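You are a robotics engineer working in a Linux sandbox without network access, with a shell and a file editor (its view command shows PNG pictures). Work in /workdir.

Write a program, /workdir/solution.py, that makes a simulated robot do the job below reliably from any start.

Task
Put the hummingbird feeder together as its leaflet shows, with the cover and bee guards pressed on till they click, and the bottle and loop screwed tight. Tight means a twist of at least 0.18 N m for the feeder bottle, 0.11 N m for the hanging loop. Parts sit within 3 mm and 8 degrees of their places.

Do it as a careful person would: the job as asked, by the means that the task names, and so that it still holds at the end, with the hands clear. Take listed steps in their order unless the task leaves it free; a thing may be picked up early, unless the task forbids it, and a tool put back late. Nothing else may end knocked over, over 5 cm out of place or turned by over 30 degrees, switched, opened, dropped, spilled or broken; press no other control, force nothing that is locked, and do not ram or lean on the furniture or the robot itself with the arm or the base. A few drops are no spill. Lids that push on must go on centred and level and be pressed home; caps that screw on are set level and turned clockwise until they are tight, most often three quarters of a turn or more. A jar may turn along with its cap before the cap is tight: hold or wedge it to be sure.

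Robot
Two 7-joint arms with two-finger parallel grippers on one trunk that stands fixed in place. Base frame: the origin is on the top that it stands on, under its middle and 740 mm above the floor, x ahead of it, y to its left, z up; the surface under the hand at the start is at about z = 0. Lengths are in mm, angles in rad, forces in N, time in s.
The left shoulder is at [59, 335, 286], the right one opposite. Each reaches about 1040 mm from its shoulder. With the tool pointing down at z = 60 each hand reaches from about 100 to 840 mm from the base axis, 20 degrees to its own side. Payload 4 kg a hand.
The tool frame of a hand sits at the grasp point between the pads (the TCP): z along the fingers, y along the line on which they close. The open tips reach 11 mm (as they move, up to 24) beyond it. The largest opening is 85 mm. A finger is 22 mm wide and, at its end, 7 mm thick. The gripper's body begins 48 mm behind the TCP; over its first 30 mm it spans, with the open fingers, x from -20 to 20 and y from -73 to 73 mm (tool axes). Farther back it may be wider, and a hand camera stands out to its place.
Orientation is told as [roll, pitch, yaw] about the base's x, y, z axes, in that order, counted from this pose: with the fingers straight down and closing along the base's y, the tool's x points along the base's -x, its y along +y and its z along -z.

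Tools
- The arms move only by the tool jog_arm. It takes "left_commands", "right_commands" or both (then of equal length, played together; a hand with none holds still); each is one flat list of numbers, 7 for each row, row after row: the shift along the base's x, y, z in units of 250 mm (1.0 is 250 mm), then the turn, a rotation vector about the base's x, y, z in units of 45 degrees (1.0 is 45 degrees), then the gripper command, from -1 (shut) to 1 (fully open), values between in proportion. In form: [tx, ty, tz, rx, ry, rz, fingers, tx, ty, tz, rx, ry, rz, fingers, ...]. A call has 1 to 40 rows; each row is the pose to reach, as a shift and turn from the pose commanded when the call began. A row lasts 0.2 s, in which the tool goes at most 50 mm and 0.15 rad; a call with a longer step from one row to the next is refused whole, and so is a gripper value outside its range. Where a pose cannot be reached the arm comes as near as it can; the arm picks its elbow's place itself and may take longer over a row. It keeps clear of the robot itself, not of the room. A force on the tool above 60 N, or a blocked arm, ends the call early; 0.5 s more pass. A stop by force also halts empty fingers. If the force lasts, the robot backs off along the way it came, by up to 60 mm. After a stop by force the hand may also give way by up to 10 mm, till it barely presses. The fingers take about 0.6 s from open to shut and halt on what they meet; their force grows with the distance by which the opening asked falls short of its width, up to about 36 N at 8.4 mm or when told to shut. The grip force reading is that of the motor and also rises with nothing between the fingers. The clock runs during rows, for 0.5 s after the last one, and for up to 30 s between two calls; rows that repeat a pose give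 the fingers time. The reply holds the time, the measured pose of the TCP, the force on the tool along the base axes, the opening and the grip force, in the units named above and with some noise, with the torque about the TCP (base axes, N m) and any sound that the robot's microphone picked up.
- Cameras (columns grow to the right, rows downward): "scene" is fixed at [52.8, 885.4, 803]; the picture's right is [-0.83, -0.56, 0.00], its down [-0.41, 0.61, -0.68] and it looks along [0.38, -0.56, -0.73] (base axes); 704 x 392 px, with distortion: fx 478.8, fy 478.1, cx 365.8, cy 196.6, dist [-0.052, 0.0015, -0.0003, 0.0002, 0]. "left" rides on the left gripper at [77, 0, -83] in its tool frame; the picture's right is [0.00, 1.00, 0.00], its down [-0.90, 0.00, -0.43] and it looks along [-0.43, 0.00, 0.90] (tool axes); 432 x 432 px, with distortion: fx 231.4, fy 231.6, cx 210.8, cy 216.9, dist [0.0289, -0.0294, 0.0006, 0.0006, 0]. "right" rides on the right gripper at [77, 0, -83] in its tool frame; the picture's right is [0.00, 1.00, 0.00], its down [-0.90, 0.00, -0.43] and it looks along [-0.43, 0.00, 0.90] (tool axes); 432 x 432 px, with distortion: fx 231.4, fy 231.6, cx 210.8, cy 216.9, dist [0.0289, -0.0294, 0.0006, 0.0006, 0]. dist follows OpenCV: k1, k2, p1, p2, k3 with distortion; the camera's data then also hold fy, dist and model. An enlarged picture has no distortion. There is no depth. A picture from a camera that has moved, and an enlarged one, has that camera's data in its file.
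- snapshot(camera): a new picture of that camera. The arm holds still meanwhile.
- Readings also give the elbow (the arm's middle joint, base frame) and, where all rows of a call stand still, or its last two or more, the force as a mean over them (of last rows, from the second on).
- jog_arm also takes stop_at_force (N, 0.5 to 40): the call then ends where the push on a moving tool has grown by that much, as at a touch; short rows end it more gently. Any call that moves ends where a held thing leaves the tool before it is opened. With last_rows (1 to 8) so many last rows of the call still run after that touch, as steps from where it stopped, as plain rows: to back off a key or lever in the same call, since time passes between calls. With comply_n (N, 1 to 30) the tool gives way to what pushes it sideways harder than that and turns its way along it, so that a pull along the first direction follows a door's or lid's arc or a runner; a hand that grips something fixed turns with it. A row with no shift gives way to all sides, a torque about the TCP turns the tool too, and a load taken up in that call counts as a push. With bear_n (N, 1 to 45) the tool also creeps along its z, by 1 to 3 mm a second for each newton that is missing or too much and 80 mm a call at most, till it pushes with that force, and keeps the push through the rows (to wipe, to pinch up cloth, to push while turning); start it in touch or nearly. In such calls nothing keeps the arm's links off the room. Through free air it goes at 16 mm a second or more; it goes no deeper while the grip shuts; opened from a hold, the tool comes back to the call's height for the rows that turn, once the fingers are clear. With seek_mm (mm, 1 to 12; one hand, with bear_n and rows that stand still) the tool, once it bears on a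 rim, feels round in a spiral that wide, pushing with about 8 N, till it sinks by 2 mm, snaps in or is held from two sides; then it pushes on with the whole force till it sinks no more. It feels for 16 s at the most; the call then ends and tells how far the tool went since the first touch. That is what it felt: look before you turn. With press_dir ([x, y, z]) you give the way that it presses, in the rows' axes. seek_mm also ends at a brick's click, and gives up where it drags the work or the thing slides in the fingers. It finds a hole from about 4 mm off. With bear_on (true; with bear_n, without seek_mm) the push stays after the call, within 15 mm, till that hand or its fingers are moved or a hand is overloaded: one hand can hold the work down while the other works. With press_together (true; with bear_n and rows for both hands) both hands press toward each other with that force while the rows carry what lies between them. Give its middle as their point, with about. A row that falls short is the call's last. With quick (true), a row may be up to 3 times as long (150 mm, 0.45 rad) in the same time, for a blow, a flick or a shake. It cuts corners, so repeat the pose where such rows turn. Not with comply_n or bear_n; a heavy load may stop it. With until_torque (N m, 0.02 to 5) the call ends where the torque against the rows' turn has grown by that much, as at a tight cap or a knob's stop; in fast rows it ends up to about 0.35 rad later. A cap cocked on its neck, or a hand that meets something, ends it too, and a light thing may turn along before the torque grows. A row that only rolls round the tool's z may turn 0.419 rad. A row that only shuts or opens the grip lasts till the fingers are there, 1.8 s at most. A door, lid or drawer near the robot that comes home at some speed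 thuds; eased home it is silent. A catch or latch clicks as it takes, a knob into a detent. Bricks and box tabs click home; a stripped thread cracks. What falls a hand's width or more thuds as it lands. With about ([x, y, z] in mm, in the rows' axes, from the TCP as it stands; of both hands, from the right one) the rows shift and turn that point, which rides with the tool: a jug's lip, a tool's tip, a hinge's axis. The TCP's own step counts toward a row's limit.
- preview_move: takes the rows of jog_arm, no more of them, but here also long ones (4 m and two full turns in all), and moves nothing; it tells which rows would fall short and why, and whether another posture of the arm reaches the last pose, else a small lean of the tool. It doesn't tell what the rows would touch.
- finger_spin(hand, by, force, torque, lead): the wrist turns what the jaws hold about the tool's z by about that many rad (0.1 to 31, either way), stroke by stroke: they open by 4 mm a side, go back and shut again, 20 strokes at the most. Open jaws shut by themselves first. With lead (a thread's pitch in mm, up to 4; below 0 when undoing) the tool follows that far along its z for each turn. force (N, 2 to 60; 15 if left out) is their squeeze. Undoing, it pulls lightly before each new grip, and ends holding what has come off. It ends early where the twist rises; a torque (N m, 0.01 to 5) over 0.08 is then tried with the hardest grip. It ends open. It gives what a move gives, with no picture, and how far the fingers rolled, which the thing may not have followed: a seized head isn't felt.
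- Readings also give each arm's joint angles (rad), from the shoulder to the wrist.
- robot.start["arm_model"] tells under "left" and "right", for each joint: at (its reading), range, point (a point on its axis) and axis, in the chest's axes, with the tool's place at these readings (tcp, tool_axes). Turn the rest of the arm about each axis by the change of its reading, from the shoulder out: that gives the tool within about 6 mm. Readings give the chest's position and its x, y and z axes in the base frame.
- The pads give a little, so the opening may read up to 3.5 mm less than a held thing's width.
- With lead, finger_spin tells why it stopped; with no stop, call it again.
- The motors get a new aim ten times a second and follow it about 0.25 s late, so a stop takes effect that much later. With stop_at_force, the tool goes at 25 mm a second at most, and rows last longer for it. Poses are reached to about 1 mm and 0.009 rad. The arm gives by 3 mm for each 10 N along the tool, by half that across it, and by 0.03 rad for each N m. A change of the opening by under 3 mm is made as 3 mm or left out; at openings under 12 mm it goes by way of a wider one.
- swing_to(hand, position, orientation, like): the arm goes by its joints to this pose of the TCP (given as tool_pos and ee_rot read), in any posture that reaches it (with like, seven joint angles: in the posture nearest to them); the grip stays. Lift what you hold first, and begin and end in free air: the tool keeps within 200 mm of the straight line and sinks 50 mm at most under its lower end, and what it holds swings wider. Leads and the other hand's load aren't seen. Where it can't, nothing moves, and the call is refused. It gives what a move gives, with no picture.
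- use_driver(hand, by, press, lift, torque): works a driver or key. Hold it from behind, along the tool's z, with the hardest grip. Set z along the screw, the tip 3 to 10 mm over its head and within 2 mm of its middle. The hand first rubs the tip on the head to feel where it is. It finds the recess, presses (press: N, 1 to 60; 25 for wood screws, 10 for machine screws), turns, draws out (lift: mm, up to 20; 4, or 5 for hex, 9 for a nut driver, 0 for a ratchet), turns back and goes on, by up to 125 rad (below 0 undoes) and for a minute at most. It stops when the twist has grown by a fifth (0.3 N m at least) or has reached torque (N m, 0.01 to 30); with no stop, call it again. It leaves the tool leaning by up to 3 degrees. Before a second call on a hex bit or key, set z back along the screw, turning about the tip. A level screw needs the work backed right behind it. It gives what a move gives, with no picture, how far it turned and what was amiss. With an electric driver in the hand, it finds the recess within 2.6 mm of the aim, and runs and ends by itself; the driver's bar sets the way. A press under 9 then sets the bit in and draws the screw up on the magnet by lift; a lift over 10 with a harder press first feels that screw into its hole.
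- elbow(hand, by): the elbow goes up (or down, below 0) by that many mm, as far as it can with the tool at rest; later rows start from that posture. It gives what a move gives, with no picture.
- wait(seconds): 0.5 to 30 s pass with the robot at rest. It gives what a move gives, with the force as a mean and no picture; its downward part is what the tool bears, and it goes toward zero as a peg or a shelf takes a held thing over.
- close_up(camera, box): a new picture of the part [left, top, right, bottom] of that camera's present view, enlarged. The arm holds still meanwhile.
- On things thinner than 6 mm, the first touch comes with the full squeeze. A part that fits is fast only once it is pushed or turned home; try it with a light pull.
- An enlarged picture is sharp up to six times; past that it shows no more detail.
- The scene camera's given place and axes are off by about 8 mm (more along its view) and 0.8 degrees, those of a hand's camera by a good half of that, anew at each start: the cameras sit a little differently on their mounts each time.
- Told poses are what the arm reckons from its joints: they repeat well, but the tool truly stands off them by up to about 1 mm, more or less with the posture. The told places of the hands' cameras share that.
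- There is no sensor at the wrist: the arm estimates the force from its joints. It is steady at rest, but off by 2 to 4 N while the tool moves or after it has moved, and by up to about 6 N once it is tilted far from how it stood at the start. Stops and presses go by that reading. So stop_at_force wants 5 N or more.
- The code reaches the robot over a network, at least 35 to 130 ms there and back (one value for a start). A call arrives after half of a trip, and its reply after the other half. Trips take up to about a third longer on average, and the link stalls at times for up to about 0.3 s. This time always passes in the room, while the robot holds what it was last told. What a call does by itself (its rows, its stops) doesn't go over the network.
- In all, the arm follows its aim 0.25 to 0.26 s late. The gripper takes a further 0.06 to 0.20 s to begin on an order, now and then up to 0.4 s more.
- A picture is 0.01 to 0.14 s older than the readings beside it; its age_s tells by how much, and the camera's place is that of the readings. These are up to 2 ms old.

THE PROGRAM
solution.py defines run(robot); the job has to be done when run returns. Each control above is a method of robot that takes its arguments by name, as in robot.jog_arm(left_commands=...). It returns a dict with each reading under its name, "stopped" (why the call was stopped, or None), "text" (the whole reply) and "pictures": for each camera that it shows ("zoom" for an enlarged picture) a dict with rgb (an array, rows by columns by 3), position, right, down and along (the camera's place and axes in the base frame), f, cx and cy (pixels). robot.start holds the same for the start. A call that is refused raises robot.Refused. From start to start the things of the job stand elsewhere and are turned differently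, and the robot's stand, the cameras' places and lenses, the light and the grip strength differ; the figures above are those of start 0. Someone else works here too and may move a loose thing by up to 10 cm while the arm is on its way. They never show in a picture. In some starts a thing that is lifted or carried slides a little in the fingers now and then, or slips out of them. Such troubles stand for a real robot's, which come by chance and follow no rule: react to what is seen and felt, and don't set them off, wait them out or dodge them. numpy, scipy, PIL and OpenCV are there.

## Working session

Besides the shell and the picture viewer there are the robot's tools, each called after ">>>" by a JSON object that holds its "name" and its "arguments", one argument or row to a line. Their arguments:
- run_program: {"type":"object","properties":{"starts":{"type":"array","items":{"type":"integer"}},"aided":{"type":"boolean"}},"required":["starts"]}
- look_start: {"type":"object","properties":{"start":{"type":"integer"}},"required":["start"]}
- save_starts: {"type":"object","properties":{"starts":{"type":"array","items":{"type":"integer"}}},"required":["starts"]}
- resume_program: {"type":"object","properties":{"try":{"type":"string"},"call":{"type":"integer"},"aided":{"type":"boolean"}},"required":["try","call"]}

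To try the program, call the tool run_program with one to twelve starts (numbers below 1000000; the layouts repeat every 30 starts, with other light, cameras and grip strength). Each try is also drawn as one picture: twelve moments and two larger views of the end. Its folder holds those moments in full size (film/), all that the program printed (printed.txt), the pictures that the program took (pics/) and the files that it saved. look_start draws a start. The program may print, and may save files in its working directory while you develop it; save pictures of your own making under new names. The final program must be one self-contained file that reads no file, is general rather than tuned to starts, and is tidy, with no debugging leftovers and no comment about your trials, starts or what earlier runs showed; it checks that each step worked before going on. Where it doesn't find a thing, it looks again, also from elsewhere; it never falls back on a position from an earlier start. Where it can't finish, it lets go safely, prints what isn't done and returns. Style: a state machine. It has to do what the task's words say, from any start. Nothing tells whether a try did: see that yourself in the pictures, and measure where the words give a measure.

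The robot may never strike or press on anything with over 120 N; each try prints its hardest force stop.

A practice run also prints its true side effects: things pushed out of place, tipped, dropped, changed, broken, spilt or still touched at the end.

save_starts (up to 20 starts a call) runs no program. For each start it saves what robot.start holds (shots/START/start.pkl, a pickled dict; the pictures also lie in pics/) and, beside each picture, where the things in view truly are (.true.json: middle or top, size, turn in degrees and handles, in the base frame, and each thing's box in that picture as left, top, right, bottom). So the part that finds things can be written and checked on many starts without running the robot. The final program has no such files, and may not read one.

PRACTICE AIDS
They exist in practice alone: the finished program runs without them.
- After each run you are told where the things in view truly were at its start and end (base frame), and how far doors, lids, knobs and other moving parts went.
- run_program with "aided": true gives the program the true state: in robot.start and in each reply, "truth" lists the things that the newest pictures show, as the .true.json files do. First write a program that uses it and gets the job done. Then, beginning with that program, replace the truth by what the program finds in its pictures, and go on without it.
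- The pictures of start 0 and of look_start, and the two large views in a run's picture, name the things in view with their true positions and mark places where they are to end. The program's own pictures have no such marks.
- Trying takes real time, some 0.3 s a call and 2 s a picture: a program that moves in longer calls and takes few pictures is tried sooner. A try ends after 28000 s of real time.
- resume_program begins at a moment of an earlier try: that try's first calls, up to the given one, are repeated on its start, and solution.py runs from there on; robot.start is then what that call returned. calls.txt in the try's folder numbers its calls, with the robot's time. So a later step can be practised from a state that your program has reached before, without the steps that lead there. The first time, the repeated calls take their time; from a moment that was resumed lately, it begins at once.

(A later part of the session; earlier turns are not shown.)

>>> {"name": "run_program", "arguments": {
  "starts": [110,111,112,113,114,115,116,117,118,119]
}}

```text
start 110: the program ran to its end; ended at 1402 s after 876 calls; force stops 0; side effects: none; picture: runs/055_start110/film.png
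truly, at the start (base frame, mm): feeder basin middle [268.0, 171.0, 12.0], turned -70.0 degrees; perch ring middle [253.0, 2.0, 12.0], turned -84.0 degrees; feeder flower middle [175.0, -142.0, 5.0], turned 175.0 degrees; feeder flower middle [102.0, 98.0, 5.0], turned -90.0 degrees; feeder flower middle [416.0, 88.0, 5.0], turned -129.0 degrees; feeder flower middle [395.0, -96.0, 5.0], turned -28.0 degrees; ant moat middle [420.0, 280.0, 11.0], turned -20.0 degrees; feeder cover middle [200.0, 396.0, 17.0], turned -122.0 degrees; bee guard middle [462.0, -159.0, 7.0], turned -6.0 degrees; bee guard middle [163.0, 118.0, 7.0], turned 174.0 degrees; bee guard middle [366.0, 51.0, 7.0], turned -113.0 degrees; bee guard middle [443.0, 221.0, 7.0], turned 78.0 degrees; feeder bottle middle [409.0, 412.0, 28.0], turned 118.0 degrees; hanging loop middle [448.0, -23.0, 10.0], turned 19.0 degrees; feeder leaflet middle [584.0, 260.0, 133.0], turned -90.0 degrees; sealing ring middle [335.0, -220.0, 5.0], turned -90.0 degrees
truly, at the end (base frame, mm): feeder basin middle [347.0, 151.0, 12.0], turned -33.0 degrees; perch ring middle [348.0, 151.0, 26.0], turned -59.0 degrees; feeder flower middle [381.0, 173.0, 33.0], turned -102.0 degrees; feeder flower middle [324.0, 185.0, 33.0], turned 89.0 degrees; feeder flower middle [370.0, 116.0, 33.0], turned -139.0 degrees; feeder flower middle [314.0, 127.0, 33.0], turned -54.0 degrees; ant moat middle [347.0, 150.0, 160.0], turned 127.0 degrees; feeder cover middle [347.0, 151.0, 34.0], turned -146.0 degrees; bee guard middle [381.0, 174.0, 42.0], turned 133.0 degrees; bee guard middle [370.0, 117.0, 42.0], turned -133.0 degrees; bee guard middle [313.0, 128.0, 42.0], turned -27.0 degrees; bee guard middle [324.0, 185.0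, 42.0], turned 132.0 degrees; feeder bottle middle [347.0, 151.0, 110.0], turned 105.0 degrees; hanging loop middle [347.0, 151.0, 192.0], turned 68.0 degrees; feeder leaflet middle [584.0, 260.0, 133.0], turned -90.0 degrees; topping cup middle [310.0, -595.0, 17.0], turned -90.0 degrees
truly, parts that move: spinner crank turns from 0 (shut) to 360 (open) degrees: 0 at the start, 0 to 0 on the way, 0 at the end
the basin is in place
mount: the cover has slipped out of the fingers
the cover has clicked
the cover is in place
the perch ring is in place
the flower is in place
fetch: the flower has turned in the fingers
recover: the flower has slipped out of the fingers
the flower is in place
the flower is in place
the flower is in place
fetch: the fingers did not get a good hold of the bee guard
the bee guard has clicked
the bee guard is in place
the bee guard has clicked
the bee guard is in place
the bee guard has clicked
the bee guard is in place
fetch: the bee guard is not where it was
mount: the bee guard has slipped out of the fingers
the bee guard has clicked
the bee guard is in place
the bottle is tight at 0.37 N m
the bottle is in place
the ant moat is in place
the hanging loop is tight at 0.29 N m
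the hanging loop is in place
the feeder is put together

start 111: the program ran to its end; ended at 937 s after 619 calls; force stops 0; side effects: salad oil tipped; salad oil was pushed out of place; picture: runs/055_start111/film.png
truly, at the start (base frame, mm): feeder basin middle [259.0, 183.0, 12.0], turned -91.0 degrees; perch ring middle [200.0, 33.0, 12.0], turned -88.0 degrees; feeder flower middle [318.0, -89.0, 5.0], turned 119.0 degrees; feeder flower middle [449.0, 90.0, 5.0], turned 71.0 degrees; feeder flower middle [128.0, -98.0, 5.0], turned 116.0 degrees; feeder flower middle [338.0, -19.0, 5.0], turned 169.0 degrees; ant moat middle [85.0, 178.0, 11.0], turned -108.0 degrees; feeder cover middle [258.0, 431.0, 17.0], turned 14.0 degrees; bee guard middle [535.0, 70.0, 7.0], turned -105.0 degrees; bee guard middle [502.0, -24.0, 7.0], turned 102.0 degrees; bee guard middle [387.0, 185.0, 7.0], turned 4.0 degrees; bee guard middle [301.0, 53.0, 7.0], turned -81.0 degrees; feeder bottle middle [369.0, 290.0, 28.0], turned -159.0 degrees; hanging loop middle [450.0, 226.0, 10.0], turned 119.0 degrees; sealing ring middle [335.0, -170.0, 5.0], turned -90.0 degrees; lid middle [720.0, -120.0, 354.0], turned 170.0 degrees
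truly, at the end (base frame, mm): feeder basin middle [354.0, 129.0, 12.0], turned -88.0 degrees; perch ring middle [354.0, 129.0, 26.0], turned -43.0 degrees; feeder flower middle [322.0, 156.0, 33.0], turned -133.0 degrees; feeder flower middle [381.0, 161.0, 33.0], turned 119.0 degrees; feeder flower middle [385.0, 102.0, 33.0], turned 165.0 degrees; feeder flower middle [326.0, 98.0, 33.0], turned -159.0 degrees; ant moat middle [355.0, 130.0, 160.0], turned 28.0 degrees; feeder cover middle [354.0, 129.0, 34.0], turned -42.0 degrees; bee guard middle [323.0, 157.0, 42.0], turned -58.0 degrees; bee guard middle [385.0, 102.0, 42.0], turned 105.0 degrees; bee guard middle [381.0, 160.0, 42.0], turned -69.0 degrees; bee guard middle [327.0, 99.0, 42.0], turned -95.0 degrees; feeder bottle middle [354.0, 129.0, 110.0], turned -96.0 degrees; hanging loop middle [354.0, 129.0, 192.0], turned -15.0 degrees; feeder leaflet middle [584.0, 310.0, 133.0], turned -90.0 degrees; topping cup middle [310.0, -545.0, 17.0], turned -90.0 degrees
truly, parts that move: spinner crank turns from 0 (shut) to 360 (open) degrees: 0 at the start, 0 to 0 on the way, 0 at the end
the basin is in place
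the cover has clicked
the cover is in place
the perch ring is in place
the flower is in place
the flower is in place
the flower is in place
the flower is in place
the bee guard has clicked
the bee guard is in place
the bee guard has clicked
the bee guard is in place
the bee guard has clicked
the bee guard is in place
the bee guard has clicked
the bee guard is in place
the bottle is tight at 0.43 N m
the bottle is in place
the ant moat is in place
the hanging loop is tight at 0.28 N m
the hanging loop is in place
the feeder is put together

start 112: the program ran to its end; ended at 846 s after 566 calls; force stops 0; side effects: none; picture: runs/055_start112/film.png
truly, at the start (base frame, mm): feeder basin middle [213.0, 275.0, 12.0], turned -180.0 degrees; perch ring middle [252.0, 122.0, 12.0], turned -87.0 degrees; feeder flower middle [399.0, 145.0, 5.0], turned 164.0 degrees; feeder flower middle [319.0, -27.0, 5.0], turned -147.0 degrees; feeder flower middle [522.0, 63.0, 5.0], turned -23.0 degrees; feeder flower middle [412.0, 267.0, 5.0], turned -16.0 degrees; ant moat middle [353.0, 341.0, 11.0], turned 157.0 degrees; feeder cover middle [118.0, 475.0, 17.0], turned -168.0 degrees; bee guard middle [382.0, 0.0, 7.0], turned -106.0 degrees; bee guard middle [151.0, -45.0, 7.0], turned -131.0 degrees; bee guard middle [447.0, 332.0, 7.0], turned 142.0 degrees; bee guard middle [468.0, 69.0, 7.0], turned -117.0 degrees; feeder bottle middle [413.0, 507.0, 28.0], turned -105.0 degrees; hanging loop middle [113.0, 118.0, 10.0], turned 133.0 degrees; feeder leaflet middle [584.0, 360.0, 133.0], turned -90.0 degrees; sealing ring middle [335.0, -120.0, 5.0], turned -90.0 degrees
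truly, at the end (base frame, mm): feeder basin middle [506.0, -44.0, 12.0], turned -147.0 degrees; perch ring middle [507.0, -45.0, 26.0], turned -101.0 degrees; feeder flower middle [465.0, -39.0, 33.0], turned -70.0 degrees; feeder flower middle [512.0, -4.0, 33.0], turned -80.0 degrees; feeder flower middle [501.0, -85.0, 33.0], turned -17.0 degrees; feeder flower middle [547.0, -50.0, 33.0], turned 4.0 degrees; ant moat middle [506.0, -45.0, 160.0], turned -65.0 degrees; feeder cover middle [506.0, -44.0, 34.0], turned 171.0 degrees; bee guard middle [547.0, -51.0, 42.0], turned -88.0 degrees; bee guard middle [512.0, -4.0, 42.0], turned 37.0 degrees; bee guard middle [500.0, -85.0, 42.0], turned 61.0 degrees; bee guard middle [466.0, -38.0, 42.0], turned -48.0 degrees; feeder bottle middle [506.0, -44.0, 110.0], turned 132.0 degrees; hanging loop middle [506.0, -44.0, 192.0], turned 74.0 degrees; lid middle [720.0, -70.0, 354.0], turned 170.0 degrees; salad oil bottle middle [720.0, -70.0, 259.0], turned 170.0 degrees
truly, parts that move: spinner crank turns from 0 (shut) to 360 (open) degrees: 0 at the start, 0 to 0 on the way, 0 at the end
the basin is in place
the cover has clicked
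the cover is in place
the perch ring is in place
the flower is in place
the flower is in place
the flower is in place
the flower is in place
the bee guard has clicked
the bee guard is in place
the bee guard has clicked
the bee guard is in place
the bee guard has clicked
the bee guard is in place
the bee guard has clicked
the bee guard is in place
the bottle is tight at 0.34 N m
the bottle is in place
the ant moat is in place
the hanging loop is tight at 0.26 N m
the hanging loop is in place
the feeder is put together

start 113: the program ran to its end; ended at 933 s after 608 calls; force stops 0; side effects: none; picture: runs/055_start113/film.png
truly, at the start (base frame, mm): feeder basin middle [251.0, 413.0, 12.0], turned -95.0 degrees; perch ring middle [240.0, 198.0, 12.0], turned -15.0 degrees; feeder flower middle [394.0, 244.0, 5.0], turned -110.0 degrees; feeder flower middle [356.0, 482.0, 5.0], turned -171.0 degrees; feeder flower middle [547.0, 123.0, 5.0], turned 172.0 degrees; feeder flower middle [129.0, 456.0, 5.0], turned 174.0 degrees; ant moat middle [265.0, 661.0, 11.0], turned 71.0 degrees; feeder cover middle [133.0, 568.0, 17.0], turned -159.0 degrees; bee guard middle [250.0, 519.0, 7.0], turned -123.0 degrees; bee guard middle [411.0, 391.0, 7.0], turned -40.0 degrees; bee guard middle [416.0, 464.0, 7.0], turned -155.0 degrees; bee guard middle [345.0, 401.0, 7.0], turned -119.0 degrees; feeder bottle middle [385.0, 589.0, 28.0], turned 90.0 degrees; hanging loop middle [360.0, 343.0, 10.0], turned 76.0 degrees; sealing ring middle [335.0, 30.0, 5.0], turned -90.0 degrees; medium fountain tier middle [360.0, -70.0, 14.0], turned -90.0 degrees
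truly, at the end (base frame, mm): feeder basin middle [459.0, 143.0, 12.0], turned 38.0 degrees; perch ring middle [460.0, 143.0, 26.0], turned -177.0 degrees; feeder flower middle [452.0, 184.0, 33.0], turned 36.0 degrees; feeder flower middle [419.0, 135.0, 33.0], turned -24.0 degrees; feeder flower middle [467.0, 102.0, 33.0], turned -41.0 degrees; feeder flower middle [500.0, 150.0, 33.0], turned -80.0 degrees; ant moat middle [459.0, 143.0, 160.0], turned 163.0 degrees; feeder cover middle [459.0, 143.0, 34.0], turned -80.0 degrees; bee guard middle [466.0, 102.0, 42.0], turned -25.0 degrees; bee guard middle [499.0, 150.0, 42.0], turned 92.0 degrees; bee guard middle [452.0, 183.0, 42.0], turned -115.0 degrees; bee guard middle [419.0, 136.0, 42.0], turned 11.0 degrees; feeder bottle middle [459.0, 143.0, 110.0], turned 102.0 degrees; hanging loop middle [459.0, 143.0, 192.0], turned -99.0 degrees; lid middle [720.0, 80.0, 354.0], turned 170.0 degrees; salad oil bottle middle [720.0, 80.0, 259.0], turned 170.0 degrees
truly, parts that move: spinner crank turns from 0 (shut) to 360 (open) degrees: 0 at the start, 0 to 0 on the way, 0 at the end
the basin is in place
the cover has clicked
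the cover is in place
fetch: the left hand finds no clear pose within reach
the perch ring is in place
the flower is in place
the flower is in place
the flower is in place
the flower is in place
the bee guard has clicked
the bee guard is in place
the bee guard has clicked
the bee guard is in place
the bee guard has clicked
the bee guard is in place
the bee guard has clicked
the bee guard is in place
the bottle is tight at 0.40 N m
the bottle is in place
the ant moat is in place
the hanging loop is tight at 0.24 N m
the hanging loop is in place
the feeder is put together

start 114: the program ran to its end; ended at 962 s after 644 calls; force stops 0; side effects: none; picture: runs/055_start114/film.png
truly, at the start (base frame, mm): feeder basin middle [185.0, 337.0, 12.0], turned -99.0 degrees; perch ring middle [127.0, 138.0, 12.0], turned 103.0 degrees; feeder flower middle [461.0, 105.0, 5.0], turned 20.0 degrees; feeder flower middle [459.0, -3.0, 5.0], turned 91.0 degrees; feeder flower middle [342.0, 279.0, 5.0], turned 3.0 degrees; feeder flower middle [345.0, 169.0, 5.0], turned -86.0 degrees; ant moat middle [359.0, 385.0, 11.0], turned 0.0 degrees; feeder cover middle [226.0, 499.0, 17.0], turned 74.0 degrees; bee guard middle [479.0, 536.0, 7.0], turned -175.0 degrees; bee guard middle [399.0, 303.0, 7.0], turned -91.0 degrees; bee guard middle [372.0, 229.0, 7.0], turned 44.0 degrees; bee guard middle [358.0, 327.0, 7.0], turned 58.0 degrees; feeder bottle middle [371.0, 501.0, 28.0], turned 91.0 degrees; hanging loop middle [337.0, 623.0, 10.0], turned -84.0 degrees; sealing ring middle [385.0, -20.0, 5.0], turned -90.0 degrees; medium fountain tier middle [410.0, -120.0, 14.0], turned -90.0 degrees
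truly, at the end (base frame, mm): feeder basin middle [467.0, 129.0, 12.0], turned -79.0 degrees; perch ring middle [468.0, 128.0, 26.0], turned -177.0 degrees; feeder flower middle [464.0, 171.0, 33.0], turned 102.0 degrees; feeder flower middle [426.0, 126.0, 33.0], turned 109.0 degrees; feeder flower middle [471.0, 87.0, 33.0], turned -10.0 degrees; feeder flower middle [509.0, 131.0, 33.0], turned -66.0 degrees; ant moat middle [468.0, 129.0, 160.0], turned 45.0 degrees; feeder cover middle [467.0, 129.0, 34.0], turned 4.0 degrees; bee guard middle [508.0, 132.0, 42.0], turned 138.0 degrees; bee guard middle [464.0, 170.0, 42.0], turned -117.0 degrees; bee guard middle [470.0, 88.0, 42.0], turned 36.0 degrees; bee guard middle [427.0, 126.0, 42.0], turned -42.0 degrees; feeder bottle middle [467.0, 129.0, 110.0], turned -80.0 degrees; hanging loop middle [467.0, 129.0, 192.0], turned 161.0 degrees; salad oil bottle middle [770.0, 30.0, 259.0], turned 170.0 degrees; sealing ring middle [385.0, -20.0, 5.0], turned -90.0 degrees
truly, parts that move: spinner crank turns from 0 (shut) to 360 (open) degrees: 0 at the start, 0 to 0 on the way, 0 at the end
the basin is in place
the cover has clicked
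the cover is in place
the perch ring is in place
the flower is in place
the flower is in place
the flower is in place
the flower is in place
the bee guard has clicked
the bee guard is in place
the bee guard has clicked
the bee guard is in place
the bee guard has clicked
the bee guard is in place
the bee guard has clicked
the bee guard is in place
the bottle is tight at 0.35 N m
the bottle is in place
the ant moat is in place
fetch: the left hand did not get through: stopped in row 19 (left hand): the held thing left the tool; the commanded pose is now the measured one
recover: the hanging loop has slipped out of the fingers
the hanging loop is tight at 0.25 N m
the hanging loop is in place
the feeder is put together

start 115: the program ran to its end; ended at 1029 s after 683 calls; force stops 0; side effects: none; picture: runs/055_start115/film.png
truly, at the start (base frame, mm): feeder basin middle [201.0, 343.0, 12.0], turned -68.0 degrees; perch ring middle [217.0, 107.0, 12.0], turned -3.0 degrees; feeder flower middle [527.0, 154.0, 5.0], turned -31.0 degrees; feeder flower middle [337.0, 234.0, 5.0], turned 179.0 degrees; feeder flower middle [372.0, 22.0, 5.0], turned -21.0 degrees; feeder flower middle [360.0, 180.0, 5.0], turned 130.0 degrees; ant moat middle [334.0, 539.0, 11.0], turned -96.0 degrees; feeder cover middle [156.0, 513.0, 17.0], turned -102.0 degrees; bee guard middle [492.0, -21.0, 7.0], turned -99.0 degrees; bee guard middle [307.0, 289.0, 7.0], turned -65.0 degrees; bee guard middle [229.0, 219.0, 7.0], turned -117.0 degrees; bee guard middle [445.0, 197.0, 7.0], turned 77.0 degrees; feeder bottle middle [400.0, 410.0, 28.0], turned -139.0 degrees; hanging loop middle [444.0, 292.0, 10.0], turned -67.0 degrees; feeder leaflet middle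 [584.0, 410.0, 133.0], turned -90.0 degrees; sealing ring middle [335.0, -70.0, 5.0], turned -90.0 degrees
truly, at the end (base frame, mm): feeder basin middle [382.0, 122.0, 12.0], turned -72.0 degrees; perch ring middle [383.0, 121.0, 26.0], turned 18.0 degrees; feeder flower middle [344.0, 107.0, 33.0], turned 46.0 degrees; feeder flower middle [366.0, 160.0, 33.0], turned -159.0 degrees; feeder flower middle [398.0, 83.0, 33.0], turned 0.0 degrees; feeder flower middle [420.0, 136.0, 33.0], turned -126.0 degrees; ant moat middle [382.0, 122.0, 160.0], turned -78.0 degrees; feeder cover middle [382.0, 122.0, 34.0], turned -159.0 degrees; bee guard middle [397.0, 84.0, 42.0], turned -135.0 degrees; bee guard middle [420.0, 137.0, 42.0], turned -61.0 degrees; bee guard middle [344.0, 107.0, 42.0], turned -156.0 degrees; bee guard middle [368.0, 160.0, 42.0], turned 144.0 degrees; feeder bottle middle [382.0, 122.0, 110.0], turned -48.0 degrees; hanging loop middle [382.0, 122.0, 192.0], turned -16.0 degrees; lid middle [720.0, -20.0, 354.0], turned 170.0 degrees; sealing ring middle [335.0, -70.0, 5.0], turned -90.0 degrees
truly, parts that move: spinner crank turns from 0 (shut) to 360 (open) degrees: 0 at the start, 0 to 0 on the way, 0 at the end
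fetch: the fingers did not get a good hold of the basin
fetch: the basin is not where it was
the basin is in place
the cover has clicked
the cover is in place
the perch ring is in place
the flower is in place
the flower is in place
the flower is in place
the flower is in place
the bee guard has clicked
the bee guard is in place
the bee guard has clicked
the bee guard is in place
the bee guard has clicked
the bee guard is in place
the bee guard has clicked
the bee guard is in place
the bottle is tight at 0.34 N m
the bottle is in place
the ant moat is in place
the hanging loop is tight at 0.25 N m
the hanging loop is in place
the feeder is put together

start 116: the program ran to its end; ended at 2323 s after 1408 calls; force stops 0; side effects: none; picture: runs/055_start116/film.png
truly, at the start (base frame, mm): feeder basin middle [232.0, 211.0, 12.0], turned 78.0 degrees; perch ring middle [203.0, -27.0, 12.0], turned -121.0 degrees; feeder flower middle [426.0, 125.0, 5.0], turned -134.0 degrees; feeder flower middle [447.0, 314.0, 5.0], turned 101.0 degrees; feeder flower middle [348.0, 203.0, 5.0], turned 33.0 degrees; feeder flower middle [402.0, -62.0, 5.0], turned -26.0 degrees; ant moat middle [414.0, 422.0, 11.0], turned 68.0 degrees; feeder cover middle [190.0, 368.0, 17.0], turned 0.0 degrees; bee guard middle [307.0, 118.0, 7.0], turned 38.0 degrees; bee guard middle [382.0, -135.0, 7.0], turned -89.0 degrees; bee guard middle [111.0, 114.0, 7.0], turned 103.0 degrees; bee guard middle [454.0, 63.0, 7.0], turned 35.0 degrees; feeder bottle middle [241.0, 467.0, 28.0], turned -14.0 degrees; hanging loop middle [451.0, 201.0, 10.0], turned 125.0 degrees; sealing ring middle [335.0, -170.0, 5.0], turned -90.0 degrees; feeder leaflet middle [584.0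, 310.0, 133.0], turned -90.0 degrees
truly, at the end (base frame, mm): feeder basin middle [357.0, 33.0, 12.0], turned 62.0 degrees; perch ring middle [203.0, -27.0, 12.0], turned -121.0 degrees; feeder flower middle [404.0, 317.0, 5.0], turned -120.0 degrees; feeder flower middle [342.0, 366.0, 5.0], turned 54.0 degrees; feeder flower middle [402.0, -62.0, 5.0], turned -26.0 degrees; ant moat middle [414.0, 422.0, 11.0], turned 68.0 degrees; feeder cover middle [413.0, 191.0, 24.0], turned -64.0 degrees; bee guard middle [307.0, 118.0, 7.0], turned 38.0 degrees; bee guard middle [382.0, -135.0, 7.0], turned -89.0 degrees; bee guard middle [111.0, 114.0, 7.0], turned 103.0 degrees; bee guard middle [454.0, 63.0, 7.0], turned 35.0 degrees; feeder bottle middle [241.0, 467.0, 28.0], turned -14.0 degrees; hanging loop middle [462.0, 181.0, 10.0], turned 141.0 degrees; feeder leaflet middle [584.0, 310.0, 133.0], turned -90.0 degrees; lid middle [720.0, -120.0, 354.0], turned 170.0 degrees; topping cup middle [310.0, -545.0, 17.0], turned -90.0 degrees
truly, parts that move: spinner crank turns from 0 (shut) to 360 (open) degrees: 0 at the start, 0 to 0 on the way, 0 at the end
the basin is in place
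mount: the cover has slipped out of the fingers
mount: the cover does not go into its place
mount: the cover has slipped out of the fingers
fetch: the cover is not where it was
fetch: the cover is not where it was
fetch: the cover is not where it was
fetch: the cover is not where it was
fetch: the cover is not where it was
fetch: the cover is not where it was
fetch: the cover is not where it was
fetch: the cover is not where it was
fetch: the cover is not where it was
fetch: the cover is not where it was
fetch: the cover is not where it was
fetch: the cover is not where it was
fetch: the cover is not where it was
fetch: the cover is not where it was
fetch: the cover is not where it was
fetch: the cover is not where it was
fetch: the cover is not where it was
fetch: the cover is not where it was
fetch: the cover is not where it was
fetch: the cover is not where it was
fetch: the cover is not where it was
fetch: the cover is not where it was
fetch: the cover is not where it was
fetch: the cover is not where it was
fetch: the cover is not where it was
fetch: the cover is not where it was
fetch: the cover is not where it was
not done: cover, perch ring, flower, bee guard, bottle, ant moat, hanging loop

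start 117: the program ran to its end; ended at 969 s after 633 calls; force stops 0; side effects: none; picture: runs/055_start117/film.png
truly, at the start (base frame, mm): feeder basin middle [315.0, 372.0, 12.0], turned -110.0 degrees; perch ring middle [156.0, 137.0, 12.0], turned 77.0 degrees; feeder flower middle [155.0, 391.0, 5.0], turned 5.0 degrees; feeder flower middle [300.0, 251.0, 5.0], turned 5.0 degrees; feeder flower middle [486.0, 81.0, 5.0], turned -150.0 degrees; feeder flower middle [360.0, 167.0, 5.0], turned 60.0 degrees; ant moat middle [370.0, 500.0, 11.0], turned -171.0 degrees; bee guard middle [466.0, 209.0, 7.0], turned 20.0 degrees; bee guard middle [383.0, 64.0, 7.0], turned 157.0 degrees; bee guard middle [519.0, 171.0, 7.0], turned 159.0 degrees; bee guard middle [132.0, 266.0, 7.0], turned 115.0 degrees; feeder bottle middle [475.0, 515.0, 28.0], turned -138.0 degrees; hanging loop middle [446.0, 374.0, 10.0], turned 125.0 degrees; sealing ring middle [385.0, -20.0, 5.0], turned -90.0 degrees; medium fountain tier middle [410.0, -120.0, 14.0], turned -90.0 degrees; fountain bowl middle [265.0, -85.0, 14.0], turned -90.0 degrees
truly, at the end (base frame, mm): feeder basin middle [391.0, 158.0, 12.0], turned -137.0 degrees; perch ring middle [390.0, 157.0, 26.0], turned 134.0 degrees; feeder flower middle [419.0, 188.0, 33.0], turned 41.0 degrees; feeder flower middle [421.0, 130.0, 33.0], turned 7.0 degrees; feeder flower middle [360.0, 185.0, 33.0], turned -134.0 degrees; feeder flower middle [363.0, 127.0, 33.0], turned -21.0 degrees; ant moat middle [391.0, 158.0, 160.0], turned -126.0 degrees; feeder cover middle [391.0, 158.0, 34.0], turned -134.0 degrees; bee guard middle [419.0, 187.0, 42.0], turned 35.0 degrees; bee guard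 middle [362.0, 128.0, 42.0], turned 113.0 degrees; bee guard middle [420.0, 129.0, 42.0], turned 100.0 degrees; bee guard middle [361.0, 186.0, 42.0], turned 114.0 degrees; feeder bottle middle [391.0, 158.0, 110.0], turned 108.0 degrees; hanging loop middle [391.0, 158.0, 192.0], turned -164.0 degrees; sealing ring middle [385.0, -20.0, 5.0], turned -90.0 degrees; salad oil bottle middle [770.0, 30.0, 259.0], turned 170.0 degrees
truly, parts that move: spinner crank turns from 0 (shut) to 360 (open) degrees: 0 at the start, 0 to 0 on the way, 0 at the end
the basin is in place
the cover has clicked
the cover is in place
the perch ring is in place
the flower is in place
the flower is in place
the flower is in place
the flower is in place
the bee guard has clicked
the bee guard is in place
the bee guard has clicked
the bee guard is in place
the bee guard has clicked
the bee guard is in place
the bee guard has clicked
the bee guard is in place
the bottle is tight at 0.43 N m
the bottle is in place
the ant moat is in place
the hanging loop is tight at 0.27 N m
the hanging loop is in place
the feeder is put together

start 118: the program ran to its end; ended at 915 s after 603 calls; force stops 0; side effects: none; picture: runs/055_start118/film.png
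truly, at the start (base frame, mm): feeder basin middle [306.0, 252.0, 12.0], turned -99.0 degrees; perch ring middle [139.0, 45.0, 12.0], turned 89.0 degrees; feeder flower middle [416.0, 198.0, 5.0], turned 32.0 degrees; feeder flower middle [482.0, 256.0, 5.0], turned -7.0 degrees; feeder flower middle [336.0, 64.0, 5.0], turned -108.0 degrees; feeder flower middle [463.0, 143.0, 5.0], turned 109.0 degrees; ant moat middle [365.0, 376.0, 11.0], turned -167.0 degrees; feeder cover middle [212.0, 483.0, 17.0], turned -96.0 degrees; bee guard middle [306.0, 352.0, 7.0], turned -25.0 degrees; bee guard middle [189.0, 147.0, 7.0], turned -109.0 degrees; bee guard middle [289.0, 19.0, 7.0], turned -19.0 degrees; bee guard middle [436.0, -85.0, 7.0], turned -166.0 degrees; feeder bottle middle [461.0, 495.0, 28.0], turned -114.0 degrees; hanging loop middle [447.0, 359.0, 10.0], turned -11.0 degrees; feeder leaflet middle [634.0, 360.0, 133.0], turned -90.0 degrees; sealing ring middle [385.0, -120.0, 5.0], turned -90.0 degrees
truly, at the end (base frame, mm): feeder basin middle [405.0, 213.0, 12.0], turned -164.0 degrees; perch ring middle [405.0, 212.0, 26.0], turned 36.0 degrees; feeder flower middle [372.0, 188.0, 33.0], turned -29.0 degrees; feeder flower middle [379.0, 245.0, 33.0], turned -105.0 degrees; feeder flower middle [438.0, 237.0, 33.0], turned -71.0 degrees; feeder flower middle [430.0, 181.0, 33.0], turned 86.0 degrees; ant moat middle [404.0, 213.0, 160.0], turned -103.0 degrees; feeder cover middle [405.0, 213.0, 34.0], turned 127.0 degrees; bee guard middle [380.0, 245.0, 42.0], turned -123.0 degrees; bee guard middle [430.0, 180.0, 42.0], turned -126.0 degrees; bee guard middle [437.0, 238.0, 42.0], turned 42.0 degrees; bee guard middle [372.0, 188.0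, 42.0], turned 156.0 degrees; feeder bottle middle [405.0, 213.0, 110.0], turned 28.0 degrees; hanging loop middle [405.0, 213.0, 192.0], turned 1.0 degrees; feeder leaflet middle [634.0, 360.0, 133.0], turned -90.0 degrees
truly, parts that move: spinner crank turns from 0 (shut) to 360 (open) degrees: 0 at the start, 0 to 0 on the way, 0 at the end
the basin is in place
the cover has clicked
the cover is in place
the perch ring is in place
the flower is in place
the flower is in place
the flower is in place
the flower is in place
the bee guard has clicked
the bee guard is in place
the bee guard has clicked
the bee guard is in place
the bee guard has clicked
the bee guard is in place
the bee guard has clicked
the bee guard is in place
the bottle is tight at 0.36 N m
the bottle is in place
the ant moat is in place
the hanging loop is tight at 0.24 N m
the hanging loop is in place
the feeder is put together

start 119: the program ran to its end; ended at 981 s after 644 calls; force stops 0; side effects: none; picture: runs/055_start119/film.png
truly, at the start (base frame, mm): feeder basin middle [233.0, 216.0, 12.0], turned -89.0 degrees; perch ring middle [204.0, 61.0, 12.0], turned -84.0 degrees; feeder flower middle [362.0, 45.0, 5.0], turned -93.0 degrees; feeder flower middle [461.0, 56.0, 5.0], turned -167.0 degrees; feeder flower middle [97.0, 181.0, 5.0], turned 4.0 degrees; feeder flower middle [347.0, 139.0, 5.0], turned -106.0 degrees; ant moat middle [413.0, 364.0, 11.0], turned 145.0 degrees; feeder cover middle [195.0, 348.0, 17.0], turned -91.0 degrees; bee guard middle [337.0, 302.0, 7.0], turned -109.0 degrees; bee guard middle [292.0, 347.0, 7.0], turned 165.0 degrees; bee guard middle [279.0, -76.0, 7.0], turned 32.0 degrees; bee guard middle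 [321.0, 211.0, 7.0], turned -74.0 degrees; feeder bottle middle [348.0, 501.0, 28.0], turned 107.0 degrees; hanging loop middle [222.0, 477.0, 10.0], turned -164.0 degrees; sealing ring middle [335.0, -170.0, 5.0], turned -90.0 degrees; salad oil bottle middle [720.0, -120.0, 259.0], turned 170.0 degrees
truly, at the end (base frame, mm): feeder basin middle [340.0, 149.0, 12.0], turned 3.0 degrees; perch ring middle [340.0, 150.0, 26.0], turned 44.0 degrees; feeder flower middle [370.0, 120.0, 33.0], turned -47.0 degrees; feeder flower middle [311.0, 178.0, 33.0], turned -110.0 degrees; feeder flower middle [311.0, 121.0, 33.0], turned 132.0 degrees; feeder flower middle [369.0, 178.0, 33.0], turned -109.0 degrees; ant moat middle [341.0, 150.0, 160.0], turned -128.0 degrees; feeder cover middle [340.0, 149.0, 34.0], turned -45.0 degrees; bee guard middle [369.0, 178.0, 42.0], turned -47.0 degrees; bee guard middle [311.0, 178.0, 42.0], turned -45.0 degrees; bee guard middle [369.0, 120.0, 42.0], turned 154.0 degrees; bee guard middle [311.0, 120.0, 42.0], turned 31.0 degrees; feeder bottle middle [340.0, 149.0, 110.0], turned -16.0 degrees; hanging loop middle [340.0, 149.0, 192.0], turned 29.0 degrees; feeder leaflet middle [584.0, 310.0, 133.0], turned -90.0 degrees; topping cup middle [310.0, -545.0, 17.0], turned -90.0 degrees
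truly, parts that move: spinner crank turns from 0 (shut) to 360 (open) degrees: 0 at the start, 0 to 0 on the way, 0 at the end
the basin is in place
the cover has clicked
the cover is in place
the perch ring is in place
the flower is in place
the flower is in place
the flower is in place
the flower is in place
the bee guard has clicked
the bee guard is in place
the bee guard has clicked
the bee guard is in place
the bee guard has clicked
the bee guard is in place
the bee guard has clicked
the bee guard is in place
the bottle is tight at 0.34 N m
the bottle is in place
the ant moat is in place
the hanging loop is tight at 0.24 N m
the hanging loop is in place
the feeder is put together
```

View /workdir/runs/055_start111/film.png

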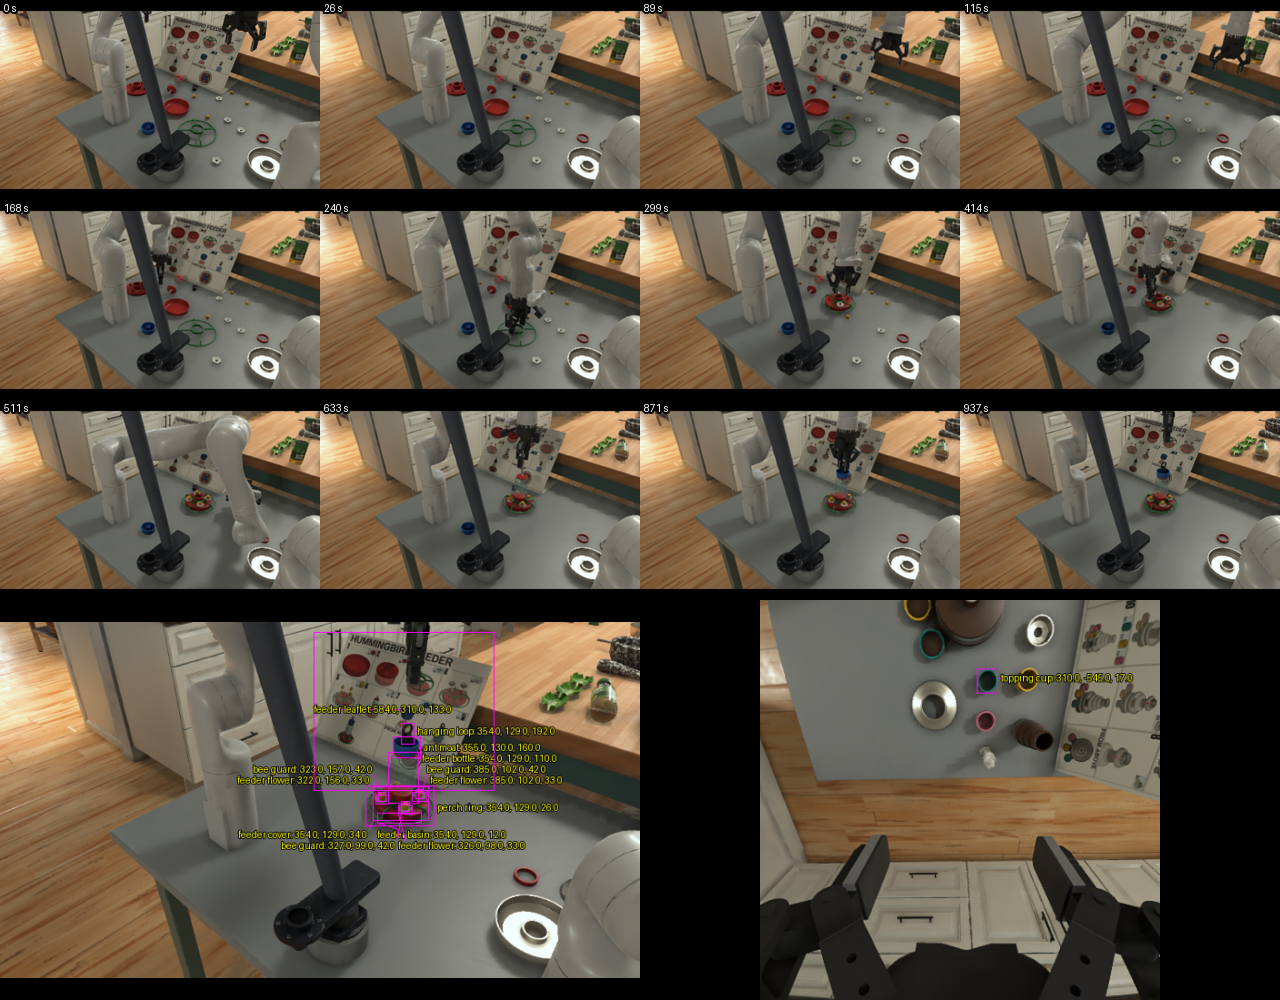

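```bash
cd /workdir && cat dev/raw.py && cat dev/sheet.py && head -30 runs/055_start111/calls.txt | cut -c1-200; ls runs/055_start111 | head; ls runs/055_start111/film | head -20
```

```text
import json,os
def load_pics(run):
    out={}
    for f in glob.glob('/workdir/runs/%s/pics/*.png'%run):
        n,cam=os.path.basename(f)[:-4].split('_',1)
        out[(int(n),cam)]=f
    return dict(sorted(out.items()))
def get_pic(f):
    d=json.load(open(f[:-4]+'.json')); d['rgb']=np.ascontiguousarray(cv2.imread(f)[...,::-1]); return d
def calibrate_run(run,guess=None):
    name='/workdir/dev/cache_cal_%s.pkl'%run
    if os.path.exists(name): return pickle.load(open(name,'rb'))
    P=load_pics(run)
    wide=[get_pic(f) for (n,c),f in P.items() if c=='left' and n>0][:18]
    gains=table_colour([View(p,ORIGIN) for p in wide])
    zs=[(n,f) for (n,c),f in P.items() if c=='zoom'][:13]
    photos=[Photo(View(get_pic(f),ORIGIN),gains) for n,f in zs]
    c=np.median([ph.view.on_level(np.array(ph.rgb.shape[1::-1])/2,7.) for ph in photos],0)
    err,miss=mount_error(photos,GUARD.shape,upright([c[0],c[1],0])); print('cal',err.p,miss)
    r=((err.p,err.R),gains); pickle.dump(r,open(name,'wb')); return r
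import sys,cv2,numpy as np,glob,os
run,lo,hi=sys.argv[1],int(sys.argv[2]),int(sys.argv[3]); pat=sys.argv[4] if len(sys.argv)>4 else 'zoom'; S=int(sys.argv[5]) if len(sys.argv)>5 else 300
fs=sorted((int(os.path.basename(f).split('_')[0]),f) for f in glob.glob('runs/%s/pics/*_%s.png'%(run,pat)))
ims=[]
for n,f in fs:
    if lo<=n<=hi:
        im=cv2.resize(cv2.imread(f),(S,S),interpolation=cv2.INTER_CUBIC); cv2.putText(im,str(n),(3,14),0,0.5,(0,255,255),1); ims.append(im)
W=1500//S
ims+=[np.zeros((S,S,3),np.uint8)]*(-len(ims)%W)
cv2.imwrite('dev/a.png',np.vstack([np.hstack(ims[k:k+W]) for k in range(0,len(ims),W)])); print(len(ims))
1 1.2 s jog_arm
2 2.5 s jog_arm
3 2.6 s snapshot
4 4.0 s jog_arm
5 4.1 s snapshot
6 5.5 s jog_arm
7 5.6 s snapshot
8 7.0 s jog_arm
9 7.1 s snapshot
10 8.5 s jog_arm
11 8.6 s snapshot
12 10.1 s jog_arm
13 10.2 s snapshot
14 11.6 s jog_arm
15 11.7 s snapshot
16 13.2 s jog_arm
17 13.3 s snapshot
18 19.2 s preview_move
19 21.7 s jog_arm
20 23.1 s jog_arm
21 24.1 s jog_arm
22 24.2 s snapshot
23 25.6 s jog_arm
24 25.7 s snapshot
25 27.1 s jog_arm
26 27.2 s snapshot
27 28.6 s jog_arm
28 28.7 s snapshot
29 30.1 s jog_arm
30 30.2 s snapshot
calls.txt
film
film.png
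pics
printed.txt
solution.py
00_0s.png
01_26s.png
02_89s.png
03_115s.png
04_168s.png
05_240s.png
06_299s.png
07_414s.png
08_511s.png
09_633s.png
10_871s.png
11_937s.png
```

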